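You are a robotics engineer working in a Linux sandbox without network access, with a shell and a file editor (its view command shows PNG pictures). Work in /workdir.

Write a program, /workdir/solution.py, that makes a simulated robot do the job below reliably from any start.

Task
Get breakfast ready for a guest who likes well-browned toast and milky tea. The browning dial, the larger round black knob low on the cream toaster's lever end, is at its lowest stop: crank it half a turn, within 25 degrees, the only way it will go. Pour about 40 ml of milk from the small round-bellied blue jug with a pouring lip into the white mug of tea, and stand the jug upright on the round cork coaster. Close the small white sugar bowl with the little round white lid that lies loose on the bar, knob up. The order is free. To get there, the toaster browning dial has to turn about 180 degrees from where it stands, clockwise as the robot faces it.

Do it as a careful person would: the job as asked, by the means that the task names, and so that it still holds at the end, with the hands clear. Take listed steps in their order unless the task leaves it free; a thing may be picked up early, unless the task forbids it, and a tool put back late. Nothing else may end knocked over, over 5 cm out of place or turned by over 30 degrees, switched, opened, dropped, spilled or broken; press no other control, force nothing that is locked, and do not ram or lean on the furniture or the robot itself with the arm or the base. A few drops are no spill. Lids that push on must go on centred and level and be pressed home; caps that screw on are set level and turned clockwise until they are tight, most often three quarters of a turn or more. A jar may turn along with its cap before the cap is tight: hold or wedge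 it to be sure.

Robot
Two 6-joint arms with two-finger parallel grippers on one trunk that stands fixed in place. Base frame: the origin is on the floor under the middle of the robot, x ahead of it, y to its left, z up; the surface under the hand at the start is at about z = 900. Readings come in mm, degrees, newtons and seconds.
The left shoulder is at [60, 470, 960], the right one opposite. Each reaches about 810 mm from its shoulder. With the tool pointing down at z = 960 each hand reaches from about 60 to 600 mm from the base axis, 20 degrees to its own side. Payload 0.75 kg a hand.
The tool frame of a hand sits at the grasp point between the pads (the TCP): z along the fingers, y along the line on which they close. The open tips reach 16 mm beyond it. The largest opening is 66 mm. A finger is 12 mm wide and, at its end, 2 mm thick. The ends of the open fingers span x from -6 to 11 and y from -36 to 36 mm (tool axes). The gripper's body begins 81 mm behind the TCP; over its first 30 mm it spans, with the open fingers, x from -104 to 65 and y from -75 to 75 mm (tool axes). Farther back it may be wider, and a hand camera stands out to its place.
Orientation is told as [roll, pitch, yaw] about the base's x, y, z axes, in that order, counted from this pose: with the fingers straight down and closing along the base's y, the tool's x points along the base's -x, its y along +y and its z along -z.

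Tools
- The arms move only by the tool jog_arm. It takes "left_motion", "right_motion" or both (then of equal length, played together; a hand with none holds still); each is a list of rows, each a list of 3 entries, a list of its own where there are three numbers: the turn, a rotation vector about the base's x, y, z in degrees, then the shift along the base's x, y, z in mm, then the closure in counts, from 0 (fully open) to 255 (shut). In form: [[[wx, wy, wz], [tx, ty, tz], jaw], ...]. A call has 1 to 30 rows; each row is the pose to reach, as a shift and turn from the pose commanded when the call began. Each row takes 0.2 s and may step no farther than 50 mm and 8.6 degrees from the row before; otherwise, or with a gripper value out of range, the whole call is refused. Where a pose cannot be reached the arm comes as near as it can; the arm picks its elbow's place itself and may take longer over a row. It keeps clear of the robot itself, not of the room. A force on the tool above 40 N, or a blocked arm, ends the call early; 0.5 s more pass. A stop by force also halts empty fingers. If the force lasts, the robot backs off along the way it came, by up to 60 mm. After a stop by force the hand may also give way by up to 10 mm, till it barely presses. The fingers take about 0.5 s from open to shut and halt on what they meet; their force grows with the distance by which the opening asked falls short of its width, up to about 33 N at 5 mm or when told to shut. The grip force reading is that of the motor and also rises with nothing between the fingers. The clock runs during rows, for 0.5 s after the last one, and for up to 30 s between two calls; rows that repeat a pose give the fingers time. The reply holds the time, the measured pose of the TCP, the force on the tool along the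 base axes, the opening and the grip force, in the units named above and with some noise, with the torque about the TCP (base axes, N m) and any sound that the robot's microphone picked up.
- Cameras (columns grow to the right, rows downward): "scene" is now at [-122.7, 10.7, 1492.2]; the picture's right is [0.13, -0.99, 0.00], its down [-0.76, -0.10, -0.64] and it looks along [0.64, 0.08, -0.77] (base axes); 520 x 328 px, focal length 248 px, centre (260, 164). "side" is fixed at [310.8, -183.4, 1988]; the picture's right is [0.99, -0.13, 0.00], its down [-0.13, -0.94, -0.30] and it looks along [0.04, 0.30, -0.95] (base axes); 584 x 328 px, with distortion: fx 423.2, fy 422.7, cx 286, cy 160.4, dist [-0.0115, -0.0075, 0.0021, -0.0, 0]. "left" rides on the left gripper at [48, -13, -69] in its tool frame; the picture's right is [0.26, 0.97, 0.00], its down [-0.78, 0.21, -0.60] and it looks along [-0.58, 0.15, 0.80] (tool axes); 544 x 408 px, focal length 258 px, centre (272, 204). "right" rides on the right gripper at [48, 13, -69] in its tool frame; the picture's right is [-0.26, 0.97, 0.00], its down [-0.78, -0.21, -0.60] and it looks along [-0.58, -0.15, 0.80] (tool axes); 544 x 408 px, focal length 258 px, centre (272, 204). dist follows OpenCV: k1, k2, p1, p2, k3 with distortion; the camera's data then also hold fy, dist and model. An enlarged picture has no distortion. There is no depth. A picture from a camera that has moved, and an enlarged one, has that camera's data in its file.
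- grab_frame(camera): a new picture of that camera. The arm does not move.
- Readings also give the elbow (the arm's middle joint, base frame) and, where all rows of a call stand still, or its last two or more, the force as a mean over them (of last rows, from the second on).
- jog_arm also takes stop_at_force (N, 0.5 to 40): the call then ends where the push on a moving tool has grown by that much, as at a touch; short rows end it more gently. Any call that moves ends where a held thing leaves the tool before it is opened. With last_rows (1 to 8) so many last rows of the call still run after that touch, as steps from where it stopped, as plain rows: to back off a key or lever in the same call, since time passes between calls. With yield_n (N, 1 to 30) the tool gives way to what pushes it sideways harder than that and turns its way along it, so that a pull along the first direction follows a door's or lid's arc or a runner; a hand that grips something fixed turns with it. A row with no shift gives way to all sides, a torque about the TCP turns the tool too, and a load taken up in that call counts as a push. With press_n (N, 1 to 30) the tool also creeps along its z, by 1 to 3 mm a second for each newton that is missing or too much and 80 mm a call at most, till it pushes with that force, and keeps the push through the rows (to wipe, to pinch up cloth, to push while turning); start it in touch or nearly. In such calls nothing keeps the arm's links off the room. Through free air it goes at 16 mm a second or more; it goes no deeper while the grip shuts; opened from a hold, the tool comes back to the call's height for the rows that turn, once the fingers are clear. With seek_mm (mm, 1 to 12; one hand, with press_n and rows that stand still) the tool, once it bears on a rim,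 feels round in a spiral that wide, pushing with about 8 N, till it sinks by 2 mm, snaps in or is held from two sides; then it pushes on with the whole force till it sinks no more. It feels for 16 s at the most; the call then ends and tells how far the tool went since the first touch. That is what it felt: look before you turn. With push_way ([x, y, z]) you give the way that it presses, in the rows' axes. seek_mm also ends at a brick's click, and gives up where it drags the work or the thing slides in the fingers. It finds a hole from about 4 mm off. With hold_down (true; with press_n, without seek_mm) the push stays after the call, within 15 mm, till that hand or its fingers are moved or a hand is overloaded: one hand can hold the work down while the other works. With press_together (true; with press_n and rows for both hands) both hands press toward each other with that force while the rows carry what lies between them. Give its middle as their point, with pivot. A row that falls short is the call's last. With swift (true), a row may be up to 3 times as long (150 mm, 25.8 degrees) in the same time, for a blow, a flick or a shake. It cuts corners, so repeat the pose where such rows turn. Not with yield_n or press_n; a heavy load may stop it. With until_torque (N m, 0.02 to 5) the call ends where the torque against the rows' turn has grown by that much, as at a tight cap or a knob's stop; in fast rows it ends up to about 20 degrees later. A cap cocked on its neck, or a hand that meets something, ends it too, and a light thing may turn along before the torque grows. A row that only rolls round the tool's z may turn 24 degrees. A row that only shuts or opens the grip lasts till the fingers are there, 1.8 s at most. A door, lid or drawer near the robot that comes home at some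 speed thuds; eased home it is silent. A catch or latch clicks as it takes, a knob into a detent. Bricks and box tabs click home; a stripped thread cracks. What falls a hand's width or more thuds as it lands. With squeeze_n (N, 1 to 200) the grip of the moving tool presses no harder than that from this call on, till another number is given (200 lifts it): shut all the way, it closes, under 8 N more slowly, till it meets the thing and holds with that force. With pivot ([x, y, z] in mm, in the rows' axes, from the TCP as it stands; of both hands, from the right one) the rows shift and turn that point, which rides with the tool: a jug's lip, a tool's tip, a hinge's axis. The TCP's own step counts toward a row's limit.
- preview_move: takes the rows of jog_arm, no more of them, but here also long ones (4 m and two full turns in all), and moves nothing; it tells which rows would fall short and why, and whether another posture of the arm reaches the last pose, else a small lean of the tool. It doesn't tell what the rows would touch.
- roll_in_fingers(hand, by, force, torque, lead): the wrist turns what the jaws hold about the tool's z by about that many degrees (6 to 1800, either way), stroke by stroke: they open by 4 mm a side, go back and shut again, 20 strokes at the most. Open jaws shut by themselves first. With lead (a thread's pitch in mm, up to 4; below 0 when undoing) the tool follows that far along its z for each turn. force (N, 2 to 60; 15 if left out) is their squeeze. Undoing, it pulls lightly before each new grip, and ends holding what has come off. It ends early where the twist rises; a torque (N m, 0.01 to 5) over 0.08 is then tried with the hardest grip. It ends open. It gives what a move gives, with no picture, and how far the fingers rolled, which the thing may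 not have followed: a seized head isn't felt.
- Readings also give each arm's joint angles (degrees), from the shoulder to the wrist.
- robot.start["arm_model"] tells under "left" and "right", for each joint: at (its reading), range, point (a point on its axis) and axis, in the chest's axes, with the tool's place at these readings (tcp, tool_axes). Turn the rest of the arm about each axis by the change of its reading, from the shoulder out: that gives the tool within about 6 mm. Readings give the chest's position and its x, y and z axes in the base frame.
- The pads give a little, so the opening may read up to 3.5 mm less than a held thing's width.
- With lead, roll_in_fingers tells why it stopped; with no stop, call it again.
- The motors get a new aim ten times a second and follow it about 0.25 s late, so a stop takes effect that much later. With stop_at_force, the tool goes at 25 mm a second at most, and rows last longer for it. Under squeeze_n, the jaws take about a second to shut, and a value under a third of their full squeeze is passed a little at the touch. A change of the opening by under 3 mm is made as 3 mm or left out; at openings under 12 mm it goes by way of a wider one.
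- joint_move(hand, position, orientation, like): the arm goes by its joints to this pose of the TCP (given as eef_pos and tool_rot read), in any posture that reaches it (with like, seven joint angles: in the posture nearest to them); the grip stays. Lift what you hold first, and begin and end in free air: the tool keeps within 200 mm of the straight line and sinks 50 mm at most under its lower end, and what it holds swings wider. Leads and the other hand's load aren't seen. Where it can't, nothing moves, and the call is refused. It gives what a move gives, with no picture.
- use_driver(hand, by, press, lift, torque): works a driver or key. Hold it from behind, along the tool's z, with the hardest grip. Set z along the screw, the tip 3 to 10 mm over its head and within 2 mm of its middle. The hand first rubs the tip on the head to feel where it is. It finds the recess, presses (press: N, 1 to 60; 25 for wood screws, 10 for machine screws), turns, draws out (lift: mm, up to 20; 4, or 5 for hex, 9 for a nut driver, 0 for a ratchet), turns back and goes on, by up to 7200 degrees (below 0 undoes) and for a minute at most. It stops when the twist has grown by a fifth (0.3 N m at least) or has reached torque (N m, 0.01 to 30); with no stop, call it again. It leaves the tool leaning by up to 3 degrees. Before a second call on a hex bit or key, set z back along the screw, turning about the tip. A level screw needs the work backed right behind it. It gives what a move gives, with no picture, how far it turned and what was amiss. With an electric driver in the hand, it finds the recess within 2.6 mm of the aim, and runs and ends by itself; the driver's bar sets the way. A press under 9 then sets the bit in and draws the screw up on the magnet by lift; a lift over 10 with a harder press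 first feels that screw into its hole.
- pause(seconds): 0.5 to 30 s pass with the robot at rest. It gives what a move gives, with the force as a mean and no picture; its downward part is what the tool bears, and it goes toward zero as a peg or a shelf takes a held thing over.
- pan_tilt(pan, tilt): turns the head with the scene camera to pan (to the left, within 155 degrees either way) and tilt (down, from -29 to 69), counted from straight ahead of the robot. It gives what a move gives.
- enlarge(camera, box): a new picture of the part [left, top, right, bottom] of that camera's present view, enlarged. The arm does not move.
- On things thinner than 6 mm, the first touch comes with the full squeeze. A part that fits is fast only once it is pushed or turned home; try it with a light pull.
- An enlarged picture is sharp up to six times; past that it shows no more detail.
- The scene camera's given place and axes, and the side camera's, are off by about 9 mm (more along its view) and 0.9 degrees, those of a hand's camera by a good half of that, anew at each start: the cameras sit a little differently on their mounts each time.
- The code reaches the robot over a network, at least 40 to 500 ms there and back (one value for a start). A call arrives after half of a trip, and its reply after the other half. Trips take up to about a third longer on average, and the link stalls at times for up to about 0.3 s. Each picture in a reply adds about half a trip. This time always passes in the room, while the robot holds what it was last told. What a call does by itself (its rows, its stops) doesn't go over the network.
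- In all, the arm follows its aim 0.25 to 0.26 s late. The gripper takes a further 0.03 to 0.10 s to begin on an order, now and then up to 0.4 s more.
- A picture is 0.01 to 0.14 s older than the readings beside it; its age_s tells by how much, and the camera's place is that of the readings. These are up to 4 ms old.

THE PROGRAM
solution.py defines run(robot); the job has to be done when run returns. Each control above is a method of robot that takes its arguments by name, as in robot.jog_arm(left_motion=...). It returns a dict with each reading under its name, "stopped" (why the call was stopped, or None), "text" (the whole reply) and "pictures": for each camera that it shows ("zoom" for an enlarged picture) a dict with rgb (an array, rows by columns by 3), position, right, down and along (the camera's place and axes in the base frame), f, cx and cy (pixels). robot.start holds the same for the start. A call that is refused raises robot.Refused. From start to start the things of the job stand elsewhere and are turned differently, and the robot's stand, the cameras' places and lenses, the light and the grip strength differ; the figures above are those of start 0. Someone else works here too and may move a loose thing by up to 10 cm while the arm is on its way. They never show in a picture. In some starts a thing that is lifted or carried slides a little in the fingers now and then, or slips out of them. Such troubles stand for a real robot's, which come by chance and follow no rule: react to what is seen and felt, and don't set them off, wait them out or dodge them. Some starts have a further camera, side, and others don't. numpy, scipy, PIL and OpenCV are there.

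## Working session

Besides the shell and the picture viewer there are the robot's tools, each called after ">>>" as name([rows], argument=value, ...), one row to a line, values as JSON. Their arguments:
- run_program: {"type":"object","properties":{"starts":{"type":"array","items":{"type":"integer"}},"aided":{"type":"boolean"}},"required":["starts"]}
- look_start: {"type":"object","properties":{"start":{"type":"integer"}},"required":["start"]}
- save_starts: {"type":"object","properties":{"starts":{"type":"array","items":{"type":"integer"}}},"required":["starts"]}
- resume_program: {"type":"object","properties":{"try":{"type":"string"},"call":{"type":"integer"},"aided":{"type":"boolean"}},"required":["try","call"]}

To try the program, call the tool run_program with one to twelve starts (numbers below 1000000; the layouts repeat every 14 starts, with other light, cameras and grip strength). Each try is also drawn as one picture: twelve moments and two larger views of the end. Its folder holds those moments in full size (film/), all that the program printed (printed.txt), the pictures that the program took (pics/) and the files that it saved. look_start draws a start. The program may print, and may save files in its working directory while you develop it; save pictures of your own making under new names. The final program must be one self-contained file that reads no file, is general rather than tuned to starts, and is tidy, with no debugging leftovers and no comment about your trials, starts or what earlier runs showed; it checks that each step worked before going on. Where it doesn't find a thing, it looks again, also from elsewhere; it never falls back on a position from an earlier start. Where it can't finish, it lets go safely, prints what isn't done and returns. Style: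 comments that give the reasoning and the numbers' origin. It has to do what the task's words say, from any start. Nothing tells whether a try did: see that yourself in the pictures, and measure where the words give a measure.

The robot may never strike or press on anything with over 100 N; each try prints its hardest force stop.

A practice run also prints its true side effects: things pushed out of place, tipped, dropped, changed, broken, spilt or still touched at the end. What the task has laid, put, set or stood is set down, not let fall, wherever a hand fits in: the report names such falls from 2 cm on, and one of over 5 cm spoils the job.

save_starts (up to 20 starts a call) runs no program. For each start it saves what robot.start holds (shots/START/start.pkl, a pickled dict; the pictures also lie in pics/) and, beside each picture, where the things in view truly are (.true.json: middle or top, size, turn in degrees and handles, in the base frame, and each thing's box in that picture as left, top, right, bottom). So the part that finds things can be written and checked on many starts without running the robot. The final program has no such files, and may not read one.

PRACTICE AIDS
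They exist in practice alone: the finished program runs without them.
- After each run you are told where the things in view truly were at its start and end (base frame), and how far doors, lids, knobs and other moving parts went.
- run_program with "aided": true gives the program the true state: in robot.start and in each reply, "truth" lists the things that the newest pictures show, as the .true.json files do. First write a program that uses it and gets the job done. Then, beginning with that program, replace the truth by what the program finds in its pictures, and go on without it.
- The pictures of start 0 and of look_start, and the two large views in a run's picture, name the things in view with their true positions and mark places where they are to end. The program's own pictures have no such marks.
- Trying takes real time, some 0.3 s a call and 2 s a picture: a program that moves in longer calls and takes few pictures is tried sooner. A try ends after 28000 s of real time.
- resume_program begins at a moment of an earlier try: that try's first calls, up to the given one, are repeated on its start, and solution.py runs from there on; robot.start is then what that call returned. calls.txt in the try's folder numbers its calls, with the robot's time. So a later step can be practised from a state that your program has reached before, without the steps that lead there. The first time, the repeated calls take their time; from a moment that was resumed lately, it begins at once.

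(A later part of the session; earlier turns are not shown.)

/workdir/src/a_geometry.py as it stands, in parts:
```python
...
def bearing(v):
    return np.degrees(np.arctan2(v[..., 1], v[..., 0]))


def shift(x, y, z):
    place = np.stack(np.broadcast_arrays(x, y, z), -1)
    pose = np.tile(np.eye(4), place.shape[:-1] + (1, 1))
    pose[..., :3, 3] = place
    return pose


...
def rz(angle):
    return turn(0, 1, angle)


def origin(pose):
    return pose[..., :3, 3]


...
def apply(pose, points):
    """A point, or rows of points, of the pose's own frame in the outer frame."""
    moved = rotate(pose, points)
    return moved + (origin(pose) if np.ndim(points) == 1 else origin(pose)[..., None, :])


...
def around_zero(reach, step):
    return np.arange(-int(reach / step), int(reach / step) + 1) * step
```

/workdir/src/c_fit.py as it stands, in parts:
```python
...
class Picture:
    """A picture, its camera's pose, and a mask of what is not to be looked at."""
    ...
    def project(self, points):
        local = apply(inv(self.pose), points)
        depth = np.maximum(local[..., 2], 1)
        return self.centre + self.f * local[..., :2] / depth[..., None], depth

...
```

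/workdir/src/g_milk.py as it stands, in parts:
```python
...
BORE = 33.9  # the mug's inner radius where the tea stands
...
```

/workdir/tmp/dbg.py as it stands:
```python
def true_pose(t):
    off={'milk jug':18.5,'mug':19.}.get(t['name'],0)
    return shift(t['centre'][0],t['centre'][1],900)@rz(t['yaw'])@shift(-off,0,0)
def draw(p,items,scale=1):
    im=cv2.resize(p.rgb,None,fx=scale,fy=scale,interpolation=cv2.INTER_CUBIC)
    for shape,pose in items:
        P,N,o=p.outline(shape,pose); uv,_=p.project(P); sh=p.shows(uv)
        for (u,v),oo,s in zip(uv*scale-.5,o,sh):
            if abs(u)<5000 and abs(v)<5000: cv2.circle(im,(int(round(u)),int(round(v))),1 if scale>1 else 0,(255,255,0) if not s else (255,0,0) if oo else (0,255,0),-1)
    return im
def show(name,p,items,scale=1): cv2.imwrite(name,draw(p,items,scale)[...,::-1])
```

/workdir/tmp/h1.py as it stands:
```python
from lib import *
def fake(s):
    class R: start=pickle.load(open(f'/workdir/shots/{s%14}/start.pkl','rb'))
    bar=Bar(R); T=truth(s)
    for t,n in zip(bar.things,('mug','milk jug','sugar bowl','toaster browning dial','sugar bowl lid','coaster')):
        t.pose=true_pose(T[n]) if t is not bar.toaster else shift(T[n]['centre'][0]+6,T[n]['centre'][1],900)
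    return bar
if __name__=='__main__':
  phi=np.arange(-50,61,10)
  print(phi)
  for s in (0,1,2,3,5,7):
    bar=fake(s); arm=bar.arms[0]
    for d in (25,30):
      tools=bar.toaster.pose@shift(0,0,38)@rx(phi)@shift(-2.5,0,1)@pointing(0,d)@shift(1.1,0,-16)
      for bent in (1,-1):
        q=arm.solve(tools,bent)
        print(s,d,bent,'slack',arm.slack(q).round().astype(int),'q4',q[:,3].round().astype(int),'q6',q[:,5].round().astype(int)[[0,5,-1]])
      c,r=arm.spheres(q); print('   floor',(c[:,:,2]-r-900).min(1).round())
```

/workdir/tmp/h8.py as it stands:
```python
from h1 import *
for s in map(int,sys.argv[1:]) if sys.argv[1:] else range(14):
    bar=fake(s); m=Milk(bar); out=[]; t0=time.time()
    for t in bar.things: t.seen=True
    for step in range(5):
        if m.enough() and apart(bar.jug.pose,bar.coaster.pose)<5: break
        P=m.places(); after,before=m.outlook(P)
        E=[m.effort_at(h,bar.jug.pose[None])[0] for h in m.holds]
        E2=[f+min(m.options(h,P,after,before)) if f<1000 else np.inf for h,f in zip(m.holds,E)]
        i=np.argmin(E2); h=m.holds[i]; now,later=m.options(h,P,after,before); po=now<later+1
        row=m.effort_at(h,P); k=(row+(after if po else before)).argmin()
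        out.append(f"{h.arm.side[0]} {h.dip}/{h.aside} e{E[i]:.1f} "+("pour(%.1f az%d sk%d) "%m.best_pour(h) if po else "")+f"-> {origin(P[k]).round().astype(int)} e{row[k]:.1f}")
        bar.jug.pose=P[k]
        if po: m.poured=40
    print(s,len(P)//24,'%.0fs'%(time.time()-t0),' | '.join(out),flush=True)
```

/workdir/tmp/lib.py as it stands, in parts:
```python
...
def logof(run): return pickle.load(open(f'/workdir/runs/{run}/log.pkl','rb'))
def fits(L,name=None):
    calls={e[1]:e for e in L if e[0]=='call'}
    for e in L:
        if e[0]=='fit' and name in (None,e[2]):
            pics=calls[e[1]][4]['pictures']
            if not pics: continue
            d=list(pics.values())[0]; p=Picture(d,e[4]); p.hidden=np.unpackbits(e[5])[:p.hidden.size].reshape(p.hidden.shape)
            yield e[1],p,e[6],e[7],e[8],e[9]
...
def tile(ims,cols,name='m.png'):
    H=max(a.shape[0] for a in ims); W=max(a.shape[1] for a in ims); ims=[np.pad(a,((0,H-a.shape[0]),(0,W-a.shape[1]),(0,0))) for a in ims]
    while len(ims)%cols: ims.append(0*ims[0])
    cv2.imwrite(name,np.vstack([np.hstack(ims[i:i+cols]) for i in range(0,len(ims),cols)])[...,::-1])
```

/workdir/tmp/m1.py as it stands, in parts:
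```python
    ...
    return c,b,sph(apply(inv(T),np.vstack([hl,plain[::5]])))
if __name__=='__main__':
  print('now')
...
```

>>> run_program(starts=[5,21,15,17], aided=true)

```text
start 5: the program ran to its end; ended at 272 s after 228 calls; force stops 0; side effects: none; picture: runs/016_start5/film.png
truly, at the start (base frame, mm): sugar bowl lid middle [470.0, -245.0, 918.0], turned -132.0 degrees; sugar bowl middle [483.0, -42.0, 932.0], turned -87.0 degrees; toaster browning dial middle [532.0, 350.0, 938.0], turned to 0.0 degrees (shut 0.0, open 250.0); milk jug middle [414.0, 157.0, 950.0], turned -90.0 degrees; mug middle [554.0, 123.0, 947.0], turned 148.0 degrees; coaster middle [297.0, 430.0, 903.0], turned -116.0 degrees; slice of bread middle [389.0, -430.0, 913.0]; side plate middle [390.0, -430.0, 910.0], turned -90.0 degrees; tealight middle [560.0, -510.0, 908.0], turned -90.0 degrees; toaster cancel button middle [535.0, 410.0, 938.0], slid to -0.0 (shut 0.0, open 2.0); toaster lever middle [641.0, 380.0, 1026.0], slid to -0.0 (shut 0.0, open 76.0); kitchen scale middle [550.0, -750.0, 909.0], turned -90.0 degrees
truly, at the end (base frame, mm): sugar bowl lid middle [470.0, -245.0, 918.0], turned -132.0 degrees; sugar bowl middle [483.0, -42.0, 932.0], turned -87.0 degrees; toaster browning dial middle [532.0, 350.0, 938.0], turned to 0.0 degrees (shut 0.0, open 250.0); milk jug middle [417.0, 143.0, 950.0], turned -97.0 degrees; mug middle [554.0, 123.0, 947.0], turned 148.0 degrees; coaster middle [297.0, 430.0, 903.0], turned -116.0 degrees; slice of bread middle [389.0, -430.0, 913.0]; side plate middle [390.0, -430.0, 910.0], turned -90.0 degrees; tealight middle [560.0, -510.0, 908.0], turned -90.0 degrees; toaster lever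 middle [641.0, 380.0, 1026.0], slid to -0.0 (shut 0.0, open 76.0)
truly, parts that move: toaster browning dial turns from 0 (shut) to 250 (open) degrees: 0 at the start, 0 to 0 on the way, 0 at the end; toaster cancel button slides from 0 (shut) to 2 (open) mm: -0 at the start, -0 to -0 on the way, -0 at the end; toaster lever slides from 0 (shut) to 76 (open) mm: -0 at the start, -0 to -0 on the way, -0 at the end; kitchen scale tare button slides from 0 (shut) to 2 (open) mm: -0 at the start, -0 to -0 on the way, -0 at the end; top bar drawer slides from 0 (shut) to 390 (open) mm: 0 at the start, 0 to 0 on the way, 0 at the end; dial turns from 0 (shut) to 355 (open) degrees: 0 at the start, 0 to 0 on the way, 0 at the end; kettle switch turns from 0 (shut) to 14 (open) degrees: 0 at the start, 0 to 0 on the way, 0 at the end
47 l 45 180 | [ 1. -0. -2.] 1d w59.8 | [ 1. -0. -2.] 1d w59.8 | [ 2. -0. -2.] 1d w59.8 moved [3. 1.]
75 l 45 180 | [ 3. -0. -2.] 1d w58.8 | [ 3. -0. -2.] 1d w58.8 | [ 4. -0. -2.] 1d w54.7 moved [2. 0.]
102 l 45 180 | [ 1. -0.  0.] 1d w59.2 | in up z70 ow 5 (left hand): the held thing left the too moved [0. 2.]
135 l 45 180 | [ 3. -0. -2.] 1d w59.2 | [ 3. -0. -2.] 1d w59.2 | [ 3. -0. -2.] 1d w59.2 moved [2. 1.]
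161 l 45 180 | [ 1. -0. -1.] 0d w59.5 | [ 1.  0. -1.] 1d w59.5 | [ 1. -0. -1.] 1d w59.5 moved [3. 0.]
193 l 45 -160 | [ 1.  0. -1.] 1d w59.5 | [ 1.  0. -2.] 1d w59.5 | [ 1.  0. -2.] 1d w59.5 moved [2. 1.]
228 l 45 -160 | [ 2. -0. -1.] 1d w59.2 | [ 2. -0. -1.] 1d w59.2 | [ 2.  0. -1.] 1d w59.2 moved [1. 0.]
228 robot t 271 real 394 cpu 30

start 21: the program ran to its end; ended at 343 s after 261 calls; force stops 4, the hardest at 40 N; side effects: none; picture: runs/016_start21/film.png
truly, at the start (base frame, mm): sugar bowl lid middle [446.0, -266.0, 918.0], turned -91.0 degrees; sugar bowl middle [373.0, -68.0, 932.0], turned 99.0 degrees; toaster browning dial middle [532.0, 350.0, 938.0], turned to 0.0 degrees (shut 0.0, open 250.0); milk jug middle [371.0, 85.0, 950.0], turned 40.0 degrees; mug middle [628.0, 154.0, 947.0], turned 50.0 degrees; coaster middle [438.0, 232.0, 903.0], turned 157.0 degrees; slice of bread middle [389.0, -430.0, 913.0]; side plate middle [390.0, -430.0, 910.0], turned -90.0 degrees; tealight middle [560.0, -510.0, 908.0], turned -90.0 degrees; toaster cancel button middle [535.0, 410.0, 938.0], slid to -0.0 (shut 0.0, open 2.0); toaster lever middle [641.0, 380.0, 1026.0], slid to -0.0 (shut 0.0, open 76.0); kitchen scale tare button middle [464.0, -805.0, 919.0], slid to -0.0 (shut 0.0, open 2.0); kitchen scale middle [550.0, -750.0, 909.0], turned -90.0 degrees
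truly, at the end (base frame, mm): sugar bowl lid middle [446.0, -266.0, 918.0], turned -91.0 degrees; sugar bowl middle [373.0, -68.0, 932.0], turned 99.0 degrees; toaster browning dial middle [532.0, 350.0, 938.0], turned to 0.0 degrees (shut 0.0, open 250.0); milk jug middle [371.0, 102.0, 950.0], turned 29.0 degrees; mug middle [628.0, 154.0, 947.0], turned 50.0 degrees; coaster middle [438.0, 232.0, 903.0], turned 157.0 degrees; slice of bread middle [389.0, -430.0, 913.0]; side plate middle [390.0, -430.0, 910.0], turned -90.0 degrees; tealight middle [560.0, -510.0, 908.0], turned -90.0 degrees; toaster lever middle [641.0, 380.0, 1026.0], slid to -0.0 (shut 0.0, open 76.0); kitchen scale tare button middle [464.0, -805.0, 919.0], slid to -0.0 (shut 0.0, open 2.0)
truly, parts that move: toaster browning dial turns from 0 (shut) to 250 (open) degrees: 0 at the start, 0 to 0 on the way, 0 at the end; toaster cancel button slides from 0 (shut) to 2 (open) mm: -0 at the start, -0 to -0 on the way, -0 at the end; toaster lever slides from 0 (shut) to 76 (open) mm: -0 at the start, -0 to -0 on the way, -0 at the end; kitchen scale tare button slides from 0 (shut) to 2 (open) mm: -0 at the start, -0 to -0 on the way, -0 at the end; dial turns from 0 (shut) to 355 (open) degrees: 0 at the start, 0 to 0 on the way, 0 at the end; top bar drawer slides from 0 (shut) to 390 (open) mm: 0 at the start, 0 to 0 on the way, 0 at the end; kettle switch turns from 0 (shut) to 14 (open) degrees: 0 at the start, 0 to 0 on the way, 0 at the end
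58 l 45 0 | in take z20  moved [-13.  -1.]
86 l 45 0 | in take z83  moved [ -7. -13.]
120 l 45 22 | [6. 0. 5.] 15d w54.5 | [8. 0. 5.] 15d w54.5 | [ 8. -0.  5.] 15d w54.5 moved [-2. -1.]
157 l 45 22 | [ 1. -1.  3.] 2d w54.8 | [-1. -1.  4.] 4d w54.8 | [-1. -1.  4.] 4d w54.8 moved [ 7. -1.]
193 l 45 22 | in take z16  moved [ 3. -0.]
230 l 45 22 | [-1. -0.  6.] 7d w55.6 | [ 0. -0.  7.] 9d w55.6 | [1. 0. 7.] 9d w55.6 moved [ 4. -2.]
261 l 45 22 | [-0.  0.  3.] 4d w54.5 | [0. 0. 4.] 4d w54.0 | [0. 0. 4.] 6d w54.0 moved [-2. -1.]
261 robot t 342 real 505 cpu 35

start 15: the program ran to its end; ended at 291 s after 265 calls; force stops 0; side effects: none; picture: runs/016_start15/film.png
truly, at the start (base frame, mm): sugar bowl lid middle [563.0, -334.0, 918.0], turned 166.0 degrees; sugar bowl middle [457.0, -187.0, 932.0], turned -51.0 degrees; toaster browning dial middle [632.0, 250.0, 938.0], turned to 0.0 degrees (shut 0.0, open 250.0); milk jug middle [460.0, 144.0, 950.0], turned -121.0 degrees; mug middle [604.0, -106.0, 947.0], turned -10.0 degrees; coaster middle [464.0, 358.0, 903.0], turned -145.0 degrees; slice of bread middle [489.0, -530.0, 913.0]; side plate middle [490.0, -530.0, 910.0], turned -90.0 degrees
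truly, at the end (base frame, mm): sugar bowl lid middle [563.0, -334.0, 918.0], turned 166.0 degrees; sugar bowl middle [457.0, -187.0, 932.0], turned -51.0 degrees; toaster browning dial middle [632.0, 250.0, 938.0], turned to 0.0 degrees (shut 0.0, open 250.0); milk jug middle [475.0, 144.0, 950.0], turned -124.0 degrees; mug middle [604.0, -106.0, 947.0], turned -10.0 degrees; coaster middle [464.0, 358.0, 903.0], turned -145.0 degrees; slice of bread middle [489.0, -530.0, 913.0]; side plate middle [490.0, -530.0, 910.0], turned -90.0 degrees
truly, parts that move: toaster browning dial turns from 0 (shut) to 250 (open) degrees: 0 at the start, 0 to 0 on the way, 0 at the end; toaster lever slides from 0 (shut) to 76 (open) mm: -0 at the start, -0 to -0 on the way, -0 at the end; top bar drawer slides from 0 (shut) to 390 (open) mm: 0 at the start, 0 to 0 on the way, 0 at the end; toaster cancel button slides from 0 (shut) to 2 (open) mm: -0 at the start, -0 to -0 on the way, -0 at the end; dial turns from 0 (shut) to 355 (open) degrees: 0 at the start, 0 to 0 on the way, 0 at the end
48 l 45 -22 | [ 0. -0. -0.] 0d w58.8 | [ 0. -1. -1.] 3d w58.8 | [-0.  0. -0.] 7d w58.8 moved [ 0. -2.]
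78 l 45 -22 | in take z12  moved [11. -2.]
114 l 45 -22 | [ 4. -2.  5.] 17d w53.5 | [ 5. -2.  5.] 17d w53.5 | [11.  1.  1.] 16d w53.5 moved [ 3. -0.]
153 l 45 -22 | [-2. -0.  2.] 5d w57.7 | [-1.  0.  2.] 7d w57.7 | [2. 0. 3.] 9d w57.7 moved [-1. -1.]
191 l 45 -22 | [-1. -0. -1.] 4d w58.8 | [-1. -1. -1.] 4d w58.8 | [-1. -1. -1.] 4d w58.8 moved [-1. -3.]
232 l 45 -22 | [ 3. -2.  2.] 5d w53.8 | [ 5. -2.  3.] 8d w53.8 | [ 6. -1.  3.] 8d w53.5 moved [-1. -4.]
265 l 45 -22 | [7. 2. 0.] 14d w55.7 | [7. 1. 0.] 14d w55.7 | [10.  1.  1.] 17d w53.8 moved [ 2. -1.]
265 robot t 290 real 420 cpu 33

start 17: the program ran to its end; ended at 52 s after 46 calls; force stops 0; side effects: milk jug tipped; spilled 110 ml or g; milk jug was dropped, not set down; something was spilt; picture: runs/016_start17/film.png
truly, at the start (base frame, mm): sugar bowl lid middle [630.0, -250.0, 918.0], turned 73.0 degrees; sugar bowl middle [332.0, -162.0, 932.0], turned -64.0 degrees; toaster browning dial middle [582.0, 200.0, 938.0], turned to 0.0 degrees (shut 0.0, open 250.0); milk jug middle [503.0, 55.0, 950.0], turned 36.0 degrees; mug middle [482.0, -101.0, 947.0], turned 30.0 degrees; coaster middle [350.0, 302.0, 903.0], turned 152.0 degrees; slice of bread middle [439.0, -580.0, 913.0]; side plate middle [440.0, -580.0, 910.0], turned -90.0 degrees; tealight middle [610.0, -660.0, 908.0], turned -90.0 degrees
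truly, at the end (base frame, mm): sugar bowl lid middle [630.0, -250.0, 918.0], turned 73.0 degrees; sugar bowl middle [332.0, -162.0, 932.0], turned -64.0 degrees; toaster browning dial middle [582.0, 200.0, 938.0], turned to 0.0 degrees (shut 0.0, open 250.0); milk jug middle [574.0, 40.0, 929.0], turned 81.0 degrees; mug middle [482.0, -101.0, 947.0], turned 30.0 degrees; coaster middle [350.0, 302.0, 903.0], turned 152.0 degrees; slice of bread middle [439.0, -580.0, 913.0]; side plate middle [440.0, -580.0, 910.0], turned -90.0 degrees
truly, parts that move: toaster browning dial turns from 0 (shut) to 250 (open) degrees: 0 at the start, 0 to 0 on the way, 0 at the end; toaster lever slides from 0 (shut) to 76 (open) mm: -0 at the start, -0 to -0 on the way, -0 at the end; top bar drawer slides from 0 (shut) to 390 (open) mm: 0 at the start, 0 to 0 on the way, 0 at the end; dial turns from 0 (shut) to 355 (open) degrees: 0 at the start, 0 to 0 on the way, 0 at the end; toaster cancel button slides from 0 (shut) to 2 (open) mm: -0 at the start, -0 to -0 on the way, -0 at the end; kettle switch turns from 0 (shut) to 14 (open) degrees: 0 at the start, 0 to 0 on the way, 0 at the end
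46 l 45 142 | [8. 1. 7.] 17d w56.7 | in up z124 ow 9 (left hand): the held thing left the too moved [16.  8.]
46 jug lost
46 robot t 47 real 143 cpu 18
```

```bash
cd /workdir && grep -E 'check_grip|>>|set_jaw 255|STOPPED|settle|heard' runs/016_start21/detail.txt | cut -c1-190 | head -70; echo; grep -E 'check_grip|>>|set_jaw 255|STOPPED|settle|heard' runs/016_start17/detail.txt | cut -c1-190; grep -E 'check_grip|>>|set_jaw 255|STOPPED|heard' runs/016_start15/detail.txt | cut -c1-190 | head -30
```

```text
21 settle [-0.9  0.2 -0.8] [ 0.4 -0.2 -0.3]
23 settle [-0.6 -0.3 -1.9] [-0.   0.   0.1]
26 settle [ 0.7  0.1 -0.1] [ 0.  -0.3 -0.2]
27 set_jaw 255 58.9
28   fit JUG hand check_grip q0.94 s0.30 z0.6 [ 0.7 -0.1 -0.6  0.  -0.5 -1.5]
30   fit JUG hand check_grip q0.32 s0.27 z0.3 [-0.3 -0.4 -0.3 -0.2  0.5 -0.6]
30   fit JUG hand check_grip q0.43 s0.56 z2.1 [-23.4 -20.5  -7.2 -16.   17.4   0.5]
31   fit JUG hand check_grip q0.32 s0.28 z0.1 [-0.  -0.4 -0.1 -0.2  0.1 -0.1]
31   fit JUG hand check_grip q0.49 s0.56 z2.1 [-24.  -21.5  -6.8 -16.6  17.9   0.4]
37 settle [-6.3 -8.9  9.2] [-1.5  0.3 -0.4]
38 STOPPED stopped in row 5 (left hand): the force on the tool passed its limit at 40 N (the readings are from after the stop); the commanded pose is now the measured one
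39   fit JUG hand check_grip q0.33 s0.28 z0.5 [ 0.5 -1.8 -0.4 -0.9 -0.  -0.8]
39   fit JUG hand check_grip q0.43 s0.58 z2.6 [-30.  -23.3  -8.9 -18.3  21.4   3.6]
46 settle [-1.3 -3.1  6.5] [-0.8 -0.2  0.2]
47 STOPPED stopped in row 5 (left hand): the force on the tool passed its limit at 40 N (the readings are from after the stop); the commanded pose is now the measured one
48   fit JUG hand check_grip q0.39 s0.27 z0.4 [-0.2 -1.5 -0.5 -0.9  0.3 -0.4]
48   fit JUG hand check_grip q0.45 s0.52 z2.0 [-21.2 -15.5  -7.5 -12.5  16.1   6.3]
55 settle [-1.2 -3.8  5.2] [-1.2  0.5  0.1]
56 STOPPED stopped in row 7 (left hand): the force on the tool passed its limit at 40 N (the readings are from after the stop); the commanded pose is now the measured one
58 >> l 45 0 | in take z20  moved [-13.  -1.]
62   fit JUG hand check_grip q0.35 s0.32 z1.1 [-2.1  2.1  0.3  0.6  0.4  2.5]
62   fit JUG hand check_grip q0.44 s0.31 z0.6 [-8.   3.  -0.4  3.1  5.3 -1.6]
68 settle [-0.6 -2.2  5.4] [-0.7 -0.5 -0.3]
69 STOPPED stopped in row 8 (left hand): the force on the tool passed its limit at 40 N (the readings are from after the stop); the commanded pose is now the measured one
70   fit JUG hand check_grip q0.44 s0.29 z1.2 [-3.1  3.3 -0.1  1.1  1.3  1.7]
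70   fit JUG hand check_grip q0.42 s0.26 z0.4 [-3.5  5.   0.9  3.1  2.4 -0.6]
77 settle [ 0.6 -1.4  4.3] [-0.6  0.2  0.2]
86 >> l 45 0 | in take z83  moved [ -7. -13.]
91 settle [-0.5 -0.6 -0.6] [ 0.  -0.2  0.3]
94 settle [ 0.6  0.7 -0.3] [0.2 0.1 0.3]
99 settle [-0.8 -0.6 -0.1] [-0.  -0.1 -0.3]
100 set_jaw 255 58.6
101   fit JUG hand check_grip q0.93 s0.30 z0.5 [ 0.5 -1.  -0.6 -0.6 -0.6 -0. ]
103   fit JUG hand check_grip q0.47 s0.36 z1.5 [-0.5 -3.  -2.4 -2.5  1.5 -0.5]
103   fit JUG hand check_grip q0.88 s0.39 z1.6 [-11.6 -13.5  -5.8 -11.8   9.7  -1.5]
105   fit JUG hand check_grip q0.91 s0.37 z1.0 [ 1.5  2.1 -0.1  0.6 -0.  -0.2]
107   fit JUG hand check_grip q0.94 s0.38 z0.2 [-0.  -0.2  0.1 -0.2  0.1  0.2]
111 settle [0.2 1.3 1.6] [ 0.2 -0.4  0.1]
120 >> l 45 22 | [6. 0. 5.] 15d w54.5 | [8. 0. 5.] 15d w54.5 | [ 8. -0.  5.] 15d w54.5 moved [-2. -1.]
125 settle [ 0.8  0.4 -0.2] [ 0.  -0.3 -0.3]
130 settle [-0.2 -0.4 -1.5] [-0.1 -0.  -0.2]
135 settle [0.2 1.  0.2] [ 0.1 -0.4 -0.5]
136 set_jaw 255 59.1
137   fit JUG hand check_grip q0.96 s0.31 z0.3 [ 0.5 -0.2 -0.4 -0.3 -0.3 -0.4]
139   fit JUG hand check_grip q0.50 s0.35 z1.1 [ 0.2 -1.9 -1.8 -1.5  0.7 -0.3]
141   fit JUG hand check_grip q0.59 s0.38 z1.2 [-3.9 -2.9 -1.3 -1.2  1.8  0.2]
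143   fit JUG hand check_grip q0.54 s0.37 z0.2 [-0.2 -0.2 -0.2  0.   0.   0. ]
148 settle [0.9 0.6 2.7] [ 0.  -0.7 -0.6]
157 >> l 45 22 | [ 1. -1.  3.] 2d w54.8 | [-1. -1.  4.] 4d w54.8 | [-1. -1.  4.] 4d w54.8 moved [ 7. -1.]
162 settle [ 0.3 -1.2 -1. ] [-0.2 -0.1 -0.1]
169 settle [0.9 0.3 0.9] [-0.1  0.5  0. ]
173 settle [1.1 1.7 1.7] [ 0.3  0.1 -0.3]
174 set_jaw 255 58.9
175   fit JUG hand check_grip q0.89 s0.39 z1.4 [-1.  -1.1  0.9 -2.2  0.8  0.5]
177   fit JUG hand check_grip q0.23 s0.40 z1.8 [ 0.5 -5.3 -2.6 -3.3  0.7 -0.6]
177   fit JUG hand check_grip q0.43 s0.53 z2.6 [-15.4 -24.   -8.6 -19.9  13.6   4. ]
178   fit JUG hand check_grip q0.21 s0.38 z1.0 [-2.3 -1.1 -1.7 -1.   1.5  0.6]
178   fit JUG hand check_grip q0.40 s0.52 z2.5 [-16.  -23.   -9.6 -18.7  13.6   2. ]
184 settle [-0.5  0.6  0.8] [-0.  -0.6 -0.4]
193 >> l 45 22 | in take z16  moved [ 3. -0.]
198 settle [ 0.4 -1.1 -0.7] [ 0.1 -0.2 -0.2]
205 settle [-0.2  1.1  1.2] [ 0.3  0.1 -0.2]
210 settle [1.3 0.9 2.6] [-0.2 -0.3 -0.6]
211 set_jaw 255 58.6
212   fit JUG hand check_grip q0.95 s0.39 z1.2 [ 0.1 -2.9  0.5 -2.2  0.8 -1.5]
214   fit JUG hand check_grip q0.56 s0.37 z2.6 [-5.4 -5.7 -4.5 -3.1  3.4 -0.1]
216   fit JUG hand check_grip q0.69 s0.38 z1.1 [-0.8 -1.4 -0.9 -1.7  1.   0.5]
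218   fit JUG hand check_grip q0.70 s0.37 z0.3 [ 0.2 -0.5 -0.3 -0.7 -0.1  0.3]
221 settle [-0.9 -0.1 -1.9] [0.3 0.5 0.4]
230 >> l 45 22 | [-1. -0.  6.] 7d w55.6 | [ 0. -0.  7.] 9d w55.6 | [1. 0. 7.] 9d w55.6 moved [ 4. -2.]

21 settle [ 1.1 -0.1 -0.5] [0.1 0.  0.3]
24 settle [ 1.4 -0.8 -0.7] [-0.2 -0.2  0. ]
28 settle [ 1.9 -0.5 -1.3] [-0.5 -0.1  0.6]
29 set_jaw 255 56.5
30   fit JUG hand check_grip q0.95 s0.30 z0.8 [-2.5  1.4  0.2  0.5  0.8 -0.3]
32   fit JUG hand check_grip q0.41 s0.31 z1.1 [ 3.2 -2.8 -1.2 -1.  -1.9  0.8]
32   fit JUG hand check_grip q0.58 s0.64 z1.7 [ 23.3   4.2  -8.8   2.9 -17.8   0.5]
33 STOPPED stopped in row 9 (left hand): the held thing left the tool; the commanded pose is now the measured one
46 >> l 45 142 | [8. 1. 7.] 17d w56.7 | in up z124 ow 9 (left hand): the held thing left the too moved [16.  8.]
46 >> jug lost
46 >> robot t 47 real 143 cpu 18
31 set_jaw 255 58.8
32   fit JUG hand check_grip q0.87 s0.36 z0.2 [-0.3 -0.1 -0.3  0.2  0.2 -0.1]
34   fit JUG hand check_grip q0.87 s0.36 z0.1 [-0.  -0.2 -0.1 -0.   0.  -0.2]
36   fit JUG hand check_grip q0.83 s0.40 z1.0 [ 0.7  0.5  0.1 -0.1 -0.6 -3. ]
38   fit JUG hand check_grip q0.82 s0.46 z1.3 [-0.2 -0.3 -0.2 -0.4  0.2 -3.6]
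48 >> l 45 -22 | [ 0. -0. -0.] 0d w58.8 | [ 0. -1. -1.] 3d w58.8 | [-0.  0. -0.] 7d w58.8 moved [ 0. -2.]
62 set_jaw 255 58.5
63   fit JUG hand check_grip q0.80 s0.40 z0.9 [ 0.5  0.6  0.2  0.2 -0.6 -2.7]
65   fit JUG hand check_grip q0.50 s0.43 z1.1 [ 2.9  1.3 -1.6  0.7 -1.8 -1.5]
65   fit JUG hand check_grip q0.42 s0.67 z2.6 [ 14.1  33.3  -7.5  24.9 -13.6  -3.9]
66   fit JUG hand check_grip q0.46 s0.44 z1.1 [ 3.   1.7 -1.6  0.7 -1.9 -1.8]
66   fit JUG hand check_grip q0.42 s0.67 z2.0 [11.9 29.7 -6.3 17.6 -9.5 -6. ]
78 >> l 45 -22 | in take z12  moved [11. -2.]
93 set_jaw 255 58.5
94   fit JUG hand check_grip q0.85 s0.34 z0.3 [-0.5  0.3 -0.4  0.2  0.1 -0.1]
96   fit JUG hand check_grip q0.46 s0.36 z1.2 [ 4.5  1.5 -1.7  1.4 -2.3  0.6]
96   fit JUG hand check_grip q0.52 s0.47 z1.6 [ 12.5  21.3  -6.2  14.  -10.4  -2.8]
98   fit JUG hand check_grip q0.51 s0.46 z0.3 [-0.2 -0.6 -0.1 -0.4 -0.2  0.5]
100   fit JUG hand check_grip q0.48 s0.56 z0.7 [ 0.6 -0.2 -0.  -0.5 -1.1 -1.2]
100   fit JUG hand check_grip q0.97 s0.50 z1.7 [ -0.1 -12.1   3.9  -3.7  -1.7   0.1]
114 >> l 45 -22 | [ 4. -2.  5.] 17d w53.5 | [ 5. -2.  5.] 17d w53.5 | [11.  1.  1.] 16d w53.5 moved [ 3. -0.]
134 set_jaw 255 58.8
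135   fit JUG hand check_grip q0.89 s0.44 z0.9 [ 0.3  2.2  0.6  1.7 -0.8  0.4]
137   fit JUG hand check_grip q0.58 s0.45 z1.1 [ 3.3  1.5 -1.5  0.7 -2.2 -1.6]
139   fit JUG hand check_grip q0.68 s0.46 z0.9 [ 1.4  1.  -0.9  1.3 -1.4 -0.8]
141   fit JUG hand check_grip q0.89 s0.43 z1.9 [ 0.9 -0.2 -0.8  1.4 -2.1  1.8]
153 >> l 45 -22 | [-2. -0.  2.] 5d w57.7 | [-1.  0.  2.] 7d w57.7 | [2. 0. 3.] 9d w57.7 moved [-1. -1.]
170 set_jaw 255 58.8
171   fit JUG hand check_grip q0.86 s0.43 z1.6 [ 2.5  3.9  1.7  2.8 -2.   0.8]
173   fit JUG hand check_grip q0.86 s0.44 z0.1 [ 0.1  0.5  0.1  0.3 -0.1  0.1]
```

```bash
cd /workdir && for s in 011_start5 012_start5 013_start15 013_start17 013_start21 013_start22; do echo == $s; grep -E '>> take|left the tool|grip vs plan|update' runs/$s/detail.txt | grep -v STOPPED | sed -E "s/.*update.*\('jug', (True|False), array\(([^)]*)\)\).*/      jug \1 \2/" | grep -B2 -A1 'left the tool' | cut -c1-150; done
```

```text
== 011_start5
78 >> take jug left [388.7 178.7] dip 45 aside -47
92 grip vs plan [-0.8  0.3 -0.8  0.6 -0.4  1. ]
93 >> Trouble with the milk: the left arm was stopped: stopped in row 13 (left hand): the held thing left the tool; the commanded pose is now the meas
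      jug False [396.2, 169.6, 900. ]
== 012_start5
== 013_start15
264 >> take jug right [444.7 -39. ] dip 45 aside 47
278 grip vs plan [ 1.1 -0.9  1.4 -0.4  0.3 -1.1]
279 >> Trouble with the milk: the right arm was stopped: stopped in row 2 (right hand): the held thing left the tool; the commanded pose is now the me
      jug True [447. , -42.9, 900. ]
--
651 >> take jug right [449.6 -42.2] dip 45 aside 47
666 grip vs plan [-0.2 -0.8 -1.6  0.3 -0.1 -0.6]
667 >> Trouble with the milk: the right arm was stopped: stopped in row 7 (right hand): the held thing left the tool; the commanded pose is now the me
      jug True [463.3, -49.3, 900. ]
== 013_start17
354 >> take jug left [360.8 -40.9] dip 45 aside 0
368 grip vs plan [ 1.2 -0.3 -1.6 -0.3  0.3 -0.4]
369 >> Trouble with the milk: the left arm was stopped: stopped in row 15 (left hand): the held thing left the tool; the commanded pose is now the mea
      jug True [388.8,   3.4, 900. ]
--
      jug True [388.8,   3.4, 900. ]
414 >> take lid right [ 554.  -286.2] dip 60 aside -160
425 >> Trouble with the lid: the right arm was stopped: stopped in row 5 (right hand): the held thing left the tool; the commanded pose is now the mea
      jug True [388.8,   3.4, 900. ]
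== 013_start21
81 >> take jug left [341.4  63.2] dip 45 aside 47
93 grip vs plan [ 1.   0.6 -0.7  0.6  0.4  1. ]
94 >> Trouble with the milk: the left arm was stopped: stopped in row 5 (left hand): the held thing left the tool; the commanded pose is now the measu
      jug True [335.1,  53.2, 900. ]
--
279 >> take jug left [337.1  55.9] dip 45 aside 47
294 grip vs plan [-0.8 -0.5 -0.2 -0.3 -2.1 -0.8]
295 >> Trouble with the milk: the left arm was stopped: stopped in row 6 (left hand): the held thing left the tool; the commanded pose is now the meas
      jug True [328.1,  44.1, 900. ]
--
409 >> take jug left [329.8  36.5] dip 45 aside 47
428 grip vs plan [-0.2  0.8  0.4 -0.8 -0.8  0.1]
429 >> Trouble with the milk: the left arm was stopped: stopped in row 8 (left hand): the held thing left the tool; the commanded pose is now the meas
      jug True [319.2,  19.8, 900. ]
--
540 >> take jug left [319.7  19. ] dip 45 aside 47
554 grip vs plan [ 1.1  0.  -1.4 -0.1 -0.3 -0.2]
555 >> Trouble with the milk: the left arm was stopped: stopped in row 7 (left hand): the held thing left the tool; the commanded pose is now the meas
      jug True [313.2,  -6.5, 900. ]
575 >> take jug left [313.2  -6.5] dip 45 aside 47
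588 grip vs plan [-0.7  1.1  1.1 -0.2 -0.8  0.6]
589 >> Trouble with the milk: the left arm was stopped: stopped in row 6 (left hand): the held thing left the tool; the commanded pose is now the meas
      jug True [305.3, -18.3, 900. ]
611 >> take jug left [305.3 -18.3] dip 45 aside 47
626 grip vs plan [-0.2  0.5  0.5  0.4 -0.9  0.7]
627 >> Trouble with the milk: the left arm was stopped: stopped in row 8 (left hand): the held thing left the tool; the commanded pose is now the meas
      jug False [303.1, -19.4, 900. ]
== 013_start22
346 >> take jug right [365.2 -30.5] dip 45 aside -47
359 grip vs plan [-0.7 -0.3 -1.   0.1 -0.3 -0. ]
360 >> Trouble with the milk: the right arm was stopped: stopped in row 7 (right hand): the held thing left the tool; the commanded pose is now the me
      jug True [372.5, -12.8, 900. ]grep: runs/012_start5/detail.txt: No such file or directory
```

```bash
cd /workdir/tmp && python3 h8.py 2>&1 | cut -c1-250; nproc
```

```text
0 14 3s l 45/47 e1.0 pour(1.3 az230 sk10) -> [386 408 906] e1.0
1 16 11s l 45/-25 e1.0 -> [480 -40 900] e1.0 | r 45/47 e1.0 pour(2.2 az300 sk20) -> [480 -40 900] e1.0 | l 45/0 e1.0 -> [464 358 906] e1.0
2 18 7s r 45/-47 e1.0 pour(1.3 az110 sk-10) -> [320   0 900] e1.0 | l 45/47 e1.0 -> [322 200 906] e1.0
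3 20 12s l 45/140 e1.0 -> [360   0 900] e1.0 | r 45/-47 e1.0 pour(0.9 az130 sk0) -> [360 -40 900] e1.0 | l 45/-47 e1.0 -> [350 302 906] e1.0
4 27 10s r 45/47 e1.0 pour(3.6 az290 sk28) -> [360 -80 900] e1.0 | l 45/0 e1.0 -> [430 264 906] e1.0
5 21 4s l 45/-47 e1.0 pour(1.3 az50 sk-10) -> [297 430 906] e1.0
6 16 4s l 45/-47 e1.0 pour(2.2 az60 sk-20) -> [356 388 906] e1.0
7 25 5s l 45/47 e1.0 pour(2.3 az250 sk20) -> [438 232 906] e1.0
8 15 4s r 45/-47 e1.0 pour(3.1 az130 sk-20) -> [344 121 906] e1.0
9 28 5s r 25/-22 e1.6 pour(1.3 az120 sk-10) -> [289 221 906] e2.4
10 19 4s l 45/47 e1.0 pour(5.0 az220 sk28) -> [283 348 906] e1.0
11 20 8s r 45/-47 e1.0 pour(4.5 az130 sk-28) -> [400 -40 900] e1.0 | l 45/-47 e1.0 -> [437 248 906] e1.0
12 20 10s l 45/-47 e1.0 -> [360 -40 900] e1.0 | r 45/-47 e1.0 pour(3.9 az140 sk-28) -> [309 135 906] e1.0
13 21 4s l 45/-47 e1.0 pour(4.6 az40 sk-28) -> [339 271 906] e1.0
2
```

```bash
cd /workdir && for s in 17 19 27 18; do echo == $s; grep -E '>> |measure|  tea' runs/013_start$s/detail.txt | cut -c1-130 | awk '/take jug/{f=1} f' | head -60; done
```

```text
== 17
80 >> take jug left [489.3  47. ] dip 45 aside 140
127   tea 68.75
127 measure True 68.75 ml 0.0 tilt 42.0
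127 >> take jug right [386.5  26.3] dip 45 aside -47
144 >> pour [  0.9 130.    0. ]
154   tea 69.25
154 measure True 68.75 ml 1.8 tilt 42.0
162   tea 69.25
162 measure True 68.75 ml 1.8 tilt 49.1
168   tea 69.25
168 measure True 68.75 ml 1.8 tilt 55.2
174   tea 70.25
174 measure True 68.75 ml 5.4 tilt 60.1
180   tea 79.5
180 measure True 68.75 ml 38.8 tilt 66.1
184 >> poured 38.8 tilt 66.1
210   tea 77.25
210 measure False 68.75 ml 38.8 tilt 66.1
210 >> take jug left [362.7 -38.4] dip 45 aside -47
256   tea 77.5
256 measure True 68.75 ml 31.6 tilt 66.1
256 >> take jug left [348.8 310.1] dip 45 aside 0
292   tea 77.25
292 measure True 68.75 ml 30.7 tilt 66.1
292 >> take jug right [362.4 -40.9] dip 45 aside 47
310 >> pour [  0.9 320.    0. ]
321   tea 80.0
321 measure False 68.75 ml 30.7 tilt 66.1
325   tea 80.75
325 measure True 68.75 ml 43.3 tilt 66.1
327 >> poured 43.3 tilt 66.1
354   tea 77.25
354 measure False 68.75 ml 43.3 tilt 66.1
354 >> take jug left [360.8 -40.9] dip 45 aside 0
369 >> STOPPED stopped in row 15 (left hand): the held thing left the tool; the commanded pose is now the measured one
369 >> Trouble with the milk: the left arm was stopped: stopped in row 15 (left hand): the held thing left the tool; the commanded
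388   tea 77.5
388 measure False 68.75 ml 43.3 tilt 66.1
388 >> take lid right [ 634.7 -250.8] dip 60 aside -160
399 >> Trouble with the lid: the lid is not where it was.
414 >> take lid right [ 554.  -286.2] dip 60 aside -160
425 >> STOPPED stopped in row 5 (right hand): the held thing left the tool; the commanded pose is now the measured one
425 >> Trouble with the lid: the right arm was stopped: stopped in row 5 (right hand): the held thing left the tool; the commanded
438 >> take lid right [ 553.6 -285.8] dip 60 aside -160
481   tea 77.5
481 measure False 68.75 ml 43.3 tilt 66.1
481 >> take jug left [388.8   3.4] dip 45 aside 0
519   tea 77.5
519 measure False 68.75 ml 43.3 tilt 66.1
523   tea 77.5
523 measure False 68.75 ml 43.3 tilt 66.1
525 >> Done: dial turned 181 degrees, 43 ml poured, jug and lid in place.
525 >> robot t 645 real 1912 cpu 88
== 19
69 >> take jug left [419.6 169.8] dip 45 aside -47
86 >> pour [  1.4  50.  -10. ]
97   tea 68.25
97 measure True 68.25 ml 0.0 tilt 42.0
105   tea None
105 measure False 68.25 ml 0.0 tilt 49.0
110   tea 68.25
110 measure True 68.25 ml 0.0 tilt 49.0
121   tea None
121 measure False 68.25 ml 0.0 tilt 54.9
126   tea 68.25
126 measure True 68.25 ml 0.0 tilt 54.9
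137   tea None
137 measure False 68.25 ml 0.0 tilt 60.0
142   tea 68.25
142 measure True 68.25 ml 0.0 tilt 60.0
153   tea None
153 measure False 68.25 ml 0.0 tilt 65.8
158   tea 70.25
158 measure True 68.25 ml 7.2 tilt 65.8
169   tea None
169 measure False 68.25 ml 7.2 tilt 71.9
174   tea 77.5
174 measure True 68.25 ml 33.4 tilt 71.9
185   tea None
185 measure False 68.25 ml 33.4 tilt 72.7
190   tea 78.25
190 measure True 68.25 ml 36.1 tilt 72.7
202   tea None
202 measure False 68.25 ml 36.1 tilt 73.7
207   tea 78.75
207 measure True 68.25 ml 37.9 tilt 73.7
208 >> Trouble with the milk: a move of the left arm was refused: row 4 steps farther than a row can; nothing moved.
228   tea 78.5
228 measure True 68.25 ml 37.0 tilt 73.7
228 >> take jug left [421.  168.9] dip 45 aside -47
279   tea 78.25
279 measure True 68.25 ml 36.1 tilt 73.7
279 >> take lid right [ 474.2 -249.2] dip 60 aside -150
334   tea 78.25
334 measure True 68.25 ml 36.1 tilt 73.7
336 >> Done: dial turned 182 degrees, 36 ml poured, jug and lid in place.
336 >> robot t 537 real 1730 cpu 41
== 27
85 >> take jug left [295.2   5.7] dip 45 aside 0
123   tea 68.5
123 measure True 68.75 ml -0.9 tilt 42.0
123 >> take jug right [ 324.7 -122.1] dip 45 aside 47
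145 >> pour [  0.9 320.    0. ]
156   tea 68.75
156 measure True 68.75 ml 0.0 tilt 42.0
165   tea None
165 measure False 68.75 ml 0.0 tilt 49.2
170   tea 68.75
170 measure True 68.75 ml 0.0 tilt 49.2
181   tea None
181 measure False 68.75 ml 0.0 tilt 54.7
186   tea 68.75
186 measure True 68.75 ml 0.0 tilt 54.7
196   tea None
196 measure False 68.75 ml 0.0 tilt 60.3
201   tea 68.75
201 measure True 68.75 ml 0.0 tilt 60.3
211   tea None
211 measure False 68.75 ml 0.0 tilt 66.1
216   tea 72.0
216 measure True 68.75 ml 11.7 tilt 66.1
226   tea None
226 measure False 68.75 ml 11.7 tilt 71.1
231   tea 78.25
231 measure True 68.75 ml 34.3 tilt 71.1
243   tea None
243 measure False 68.75 ml 34.3 tilt 72.2
248   tea 79.75
248 measure True 68.75 ml 39.7 tilt 72.2
249 >> poured 39.7 tilt 72.2
273   tea 79.0
273 measure True 68.75 ml 37.0 tilt 72.2
273 >> take jug left [ 317.5 -161.8] dip 45 aside 25
318   tea 79.0
318 measure True 68.75 ml 37.0 tilt 72.2
318 >> take lid right [ 506.6 -358.5] dip 70 aside -170
362   tea 79.0
362 measure True 68.75 ml 37.0 tilt 72.2
364 >> Done: dial turned 183 degrees, 37 ml poured, jug and lid in place.
364 >> robot t 436 real 1594 cpu 47
== 18
80 >> take jug right [441.  -60.5] dip 45 aside 47
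95 >> pour [  4. 290.  28.]
104   tea 67.75
104 measure True 67.75 ml 0.0 tilt 42.0
105 >> STOPPED stopped in row 3 (right hand): the force on the tool passed its limit at 40 N (the readings are from after the stop
115   tea None
115 measure False 67.75 ml 0.0 tilt 48.6
120   tea 67.75
120 measure True 67.75 ml 0.0 tilt 48.6
121 >> STOPPED stopped in row 3 (right hand): the force on the tool passed its limit at 40 N (the readings are from after the stop
123 >> STOPPED stopped in row 6 (right hand): the force on the tool passed its limit at 40 N (the readings are from after the stop
125 >> STOPPED stopped in row 4 (right hand): the force on the tool passed its limit at 40 N (the readings are from after the stop
128 >> STOPPED stopped in row 14 (right hand): the force on the tool passed its limit at 40 N (the readings are from after the sto
130 >> Trouble with the milk: the right arm was stopped: stopped in row 4 (right hand): the force on the tool passed its limit at 
151   tea 67.5
151 measure True 67.75 ml -0.9 tilt 48.6
151 >> take jug right [440.  -60.8] dip 45 aside 47
166 >> pour [  4.1 290.   28. ]
175   tea 67.75
175 measure True 67.75 ml 0.0 tilt 48.6
188   tea None
188 measure False 67.75 ml 0.0 tilt 53.9
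193   tea 67.75
193 measure True 67.75 ml 0.0 tilt 53.9
194 >> STOPPED stopped in row 3 (right hand): the force on the tool passed its limit at 40 N (the readings are from after the stop
196 >> STOPPED stopped in row 5 (right hand): the force on the tool passed its limit at 40 N (the readings are from after the stop
198 >> STOPPED stopped in row 7 (right hand): the force on the tool passed its limit at 40 N (the readings are from after the stop
198 >> Trouble with the milk: the right arm was stopped: stopped in row 7 (right hand): the force on the tool passed its limit at 
201 >> STOPPED stopped in row 3 (right hand): the force on the tool passed its limit at 40 N (the readings are from after the stop
223   tea 67.75
223 measure True 67.75 ml 0.0 tilt 53.9
223 >> take jug right [439.5 -60.8] dip 45 aside 47
235 >> pour [  4. 290.  28.]
240 >> STOPPED stopped in row 27 (right hand): the force on the tool passed its limit at 40 N (the readings are from after the sto
246   tea 67.75
246 measure True 67.75 ml 0.0 tilt 53.9
256   tea None
256 measure False 67.75 ml 0.0 tilt 59.1
258 >> STOPPED stopped in row 3 (right hand): the force on the tool passed its limit at 40 N (the readings are from after the stop
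260 >> STOPPED stopped in row 4 (right hand): the force on the tool passed its limit at 40 N (the readings are from after the stop
262 >> STOPPED stopped in row 7 (right hand): the force on the tool passed its limit at 40 N (the readings are from after the stop
264 >> STOPPED stopped in row 6 (right hand): the force on the tool passed its limit at 40 N (the readings are from after the stop
268 >> Trouble with the milk: the right arm was stopped: stopped in row 7 (right hand): the force on the tool passed its limit at 
290   tea 67.75
290 measure True 67.75 ml 0.0 tilt 59.1
290 >> take jug right [438.7 -60.2] dip 45 aside 47
303 >> pour [  4.1 290.   28. ]
312   tea 67.75
312 measure True 67.75 ml 0.0 tilt 59.1
324   tea None
324 measure False 67.75 ml 0.0 tilt 64.4
329   tea 69.5
329 measure True 67.75 ml 6.3 tilt 64.4
338 >> STOPPED stopped in row 11 (right hand): the force on the tool passed its limit at 40 N (the readings are from after the sto
340 >> STOPPED stopped in row 6 (right hand): the force on the tool passed its limit at 40 N (the readings are from after the stop
342 >> STOPPED stopped in row 7 (right hand): the force on the tool passed its limit at 40 N (the readings are from after the stop
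345 >> STOPPED stopped in row 5 (right hand): the force on the tool passed its limit at 40 N (the readings are from after the stop
347 >> STOPPED stopped in row 4 (right hand): the force on the tool passed its limit at 40 N (the readings are from after the stop
349 >> STOPPED stopped in row 5 (right hand): the force on the tool passed its limit at 40 N (the readings are from after the stop
349 >> Trouble with the milk: the right arm was stopped: stopped in row 5 (right hand): the force on the tool passed its limit at 
```

```bash
cd /workdir/tmp && cat > m2.py <<'EOF'
from lib import *
def teas(run):
    L=logof(run); calls={e[1]:e for e in L if e[0]=='call'}
    for e in L:
        if e[0]=='tea':
            d=list(calls[e[1]][4]['pictures'].values())[0]; p=Picture(d,e[2]); p.hidden=np.unpackbits(e[3])[:p.hidden.size].reshape(p.hidden.shape)
            yield e[1],p,e[4],e[5]
def crop(p,mug,level,label,sc=3):
    c,dep=p.project(apply(mug,[0,0,85])); R=int(52*p.f/dep); u,v=c.astype(int)
    im=cv2.resize(p.rgb,None,fx=sc,fy=sc,interpolation=cv2.INTER_CUBIC)
    if level:
        ar=shift(*origin(mug))@rz(bearing(origin(mug)-p.eye)+around_zero(68,17))
        for a,b in p.project(apply(ar,[BORE,0,level]))[0]*sc: cv2.circle(im,(int(a),int(b)),2,(255,0,0),-1)
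    ar=shift(*origin(mug))@rz(np.arange(0,360,20))
    for a,b in p.project(apply(ar,[36.7,0,95]))[0]*sc: cv2.circle(im,(int(a),int(b)),2,(0,160,0),-1)
    im=im[max(0,(v-R)*sc):(v+R)*sc,max(0,(u-R)*sc):(u+R)*sc]; im=cv2.resize(im,(440,440)); cv2.putText(im,label,(5,18),0,.6,(255,0,0),2); return im
if __name__=='__main__':
    want=list(map(int,sys.argv[2:]))
    tile([crop(p,m,l,f'{n} {l}') for n,p,m,l in teas(sys.argv[1]) if n in want],3)
EOF
python3 m2.py 013_start17 127 174 180 210 321 325
```

```text
(no output)
```

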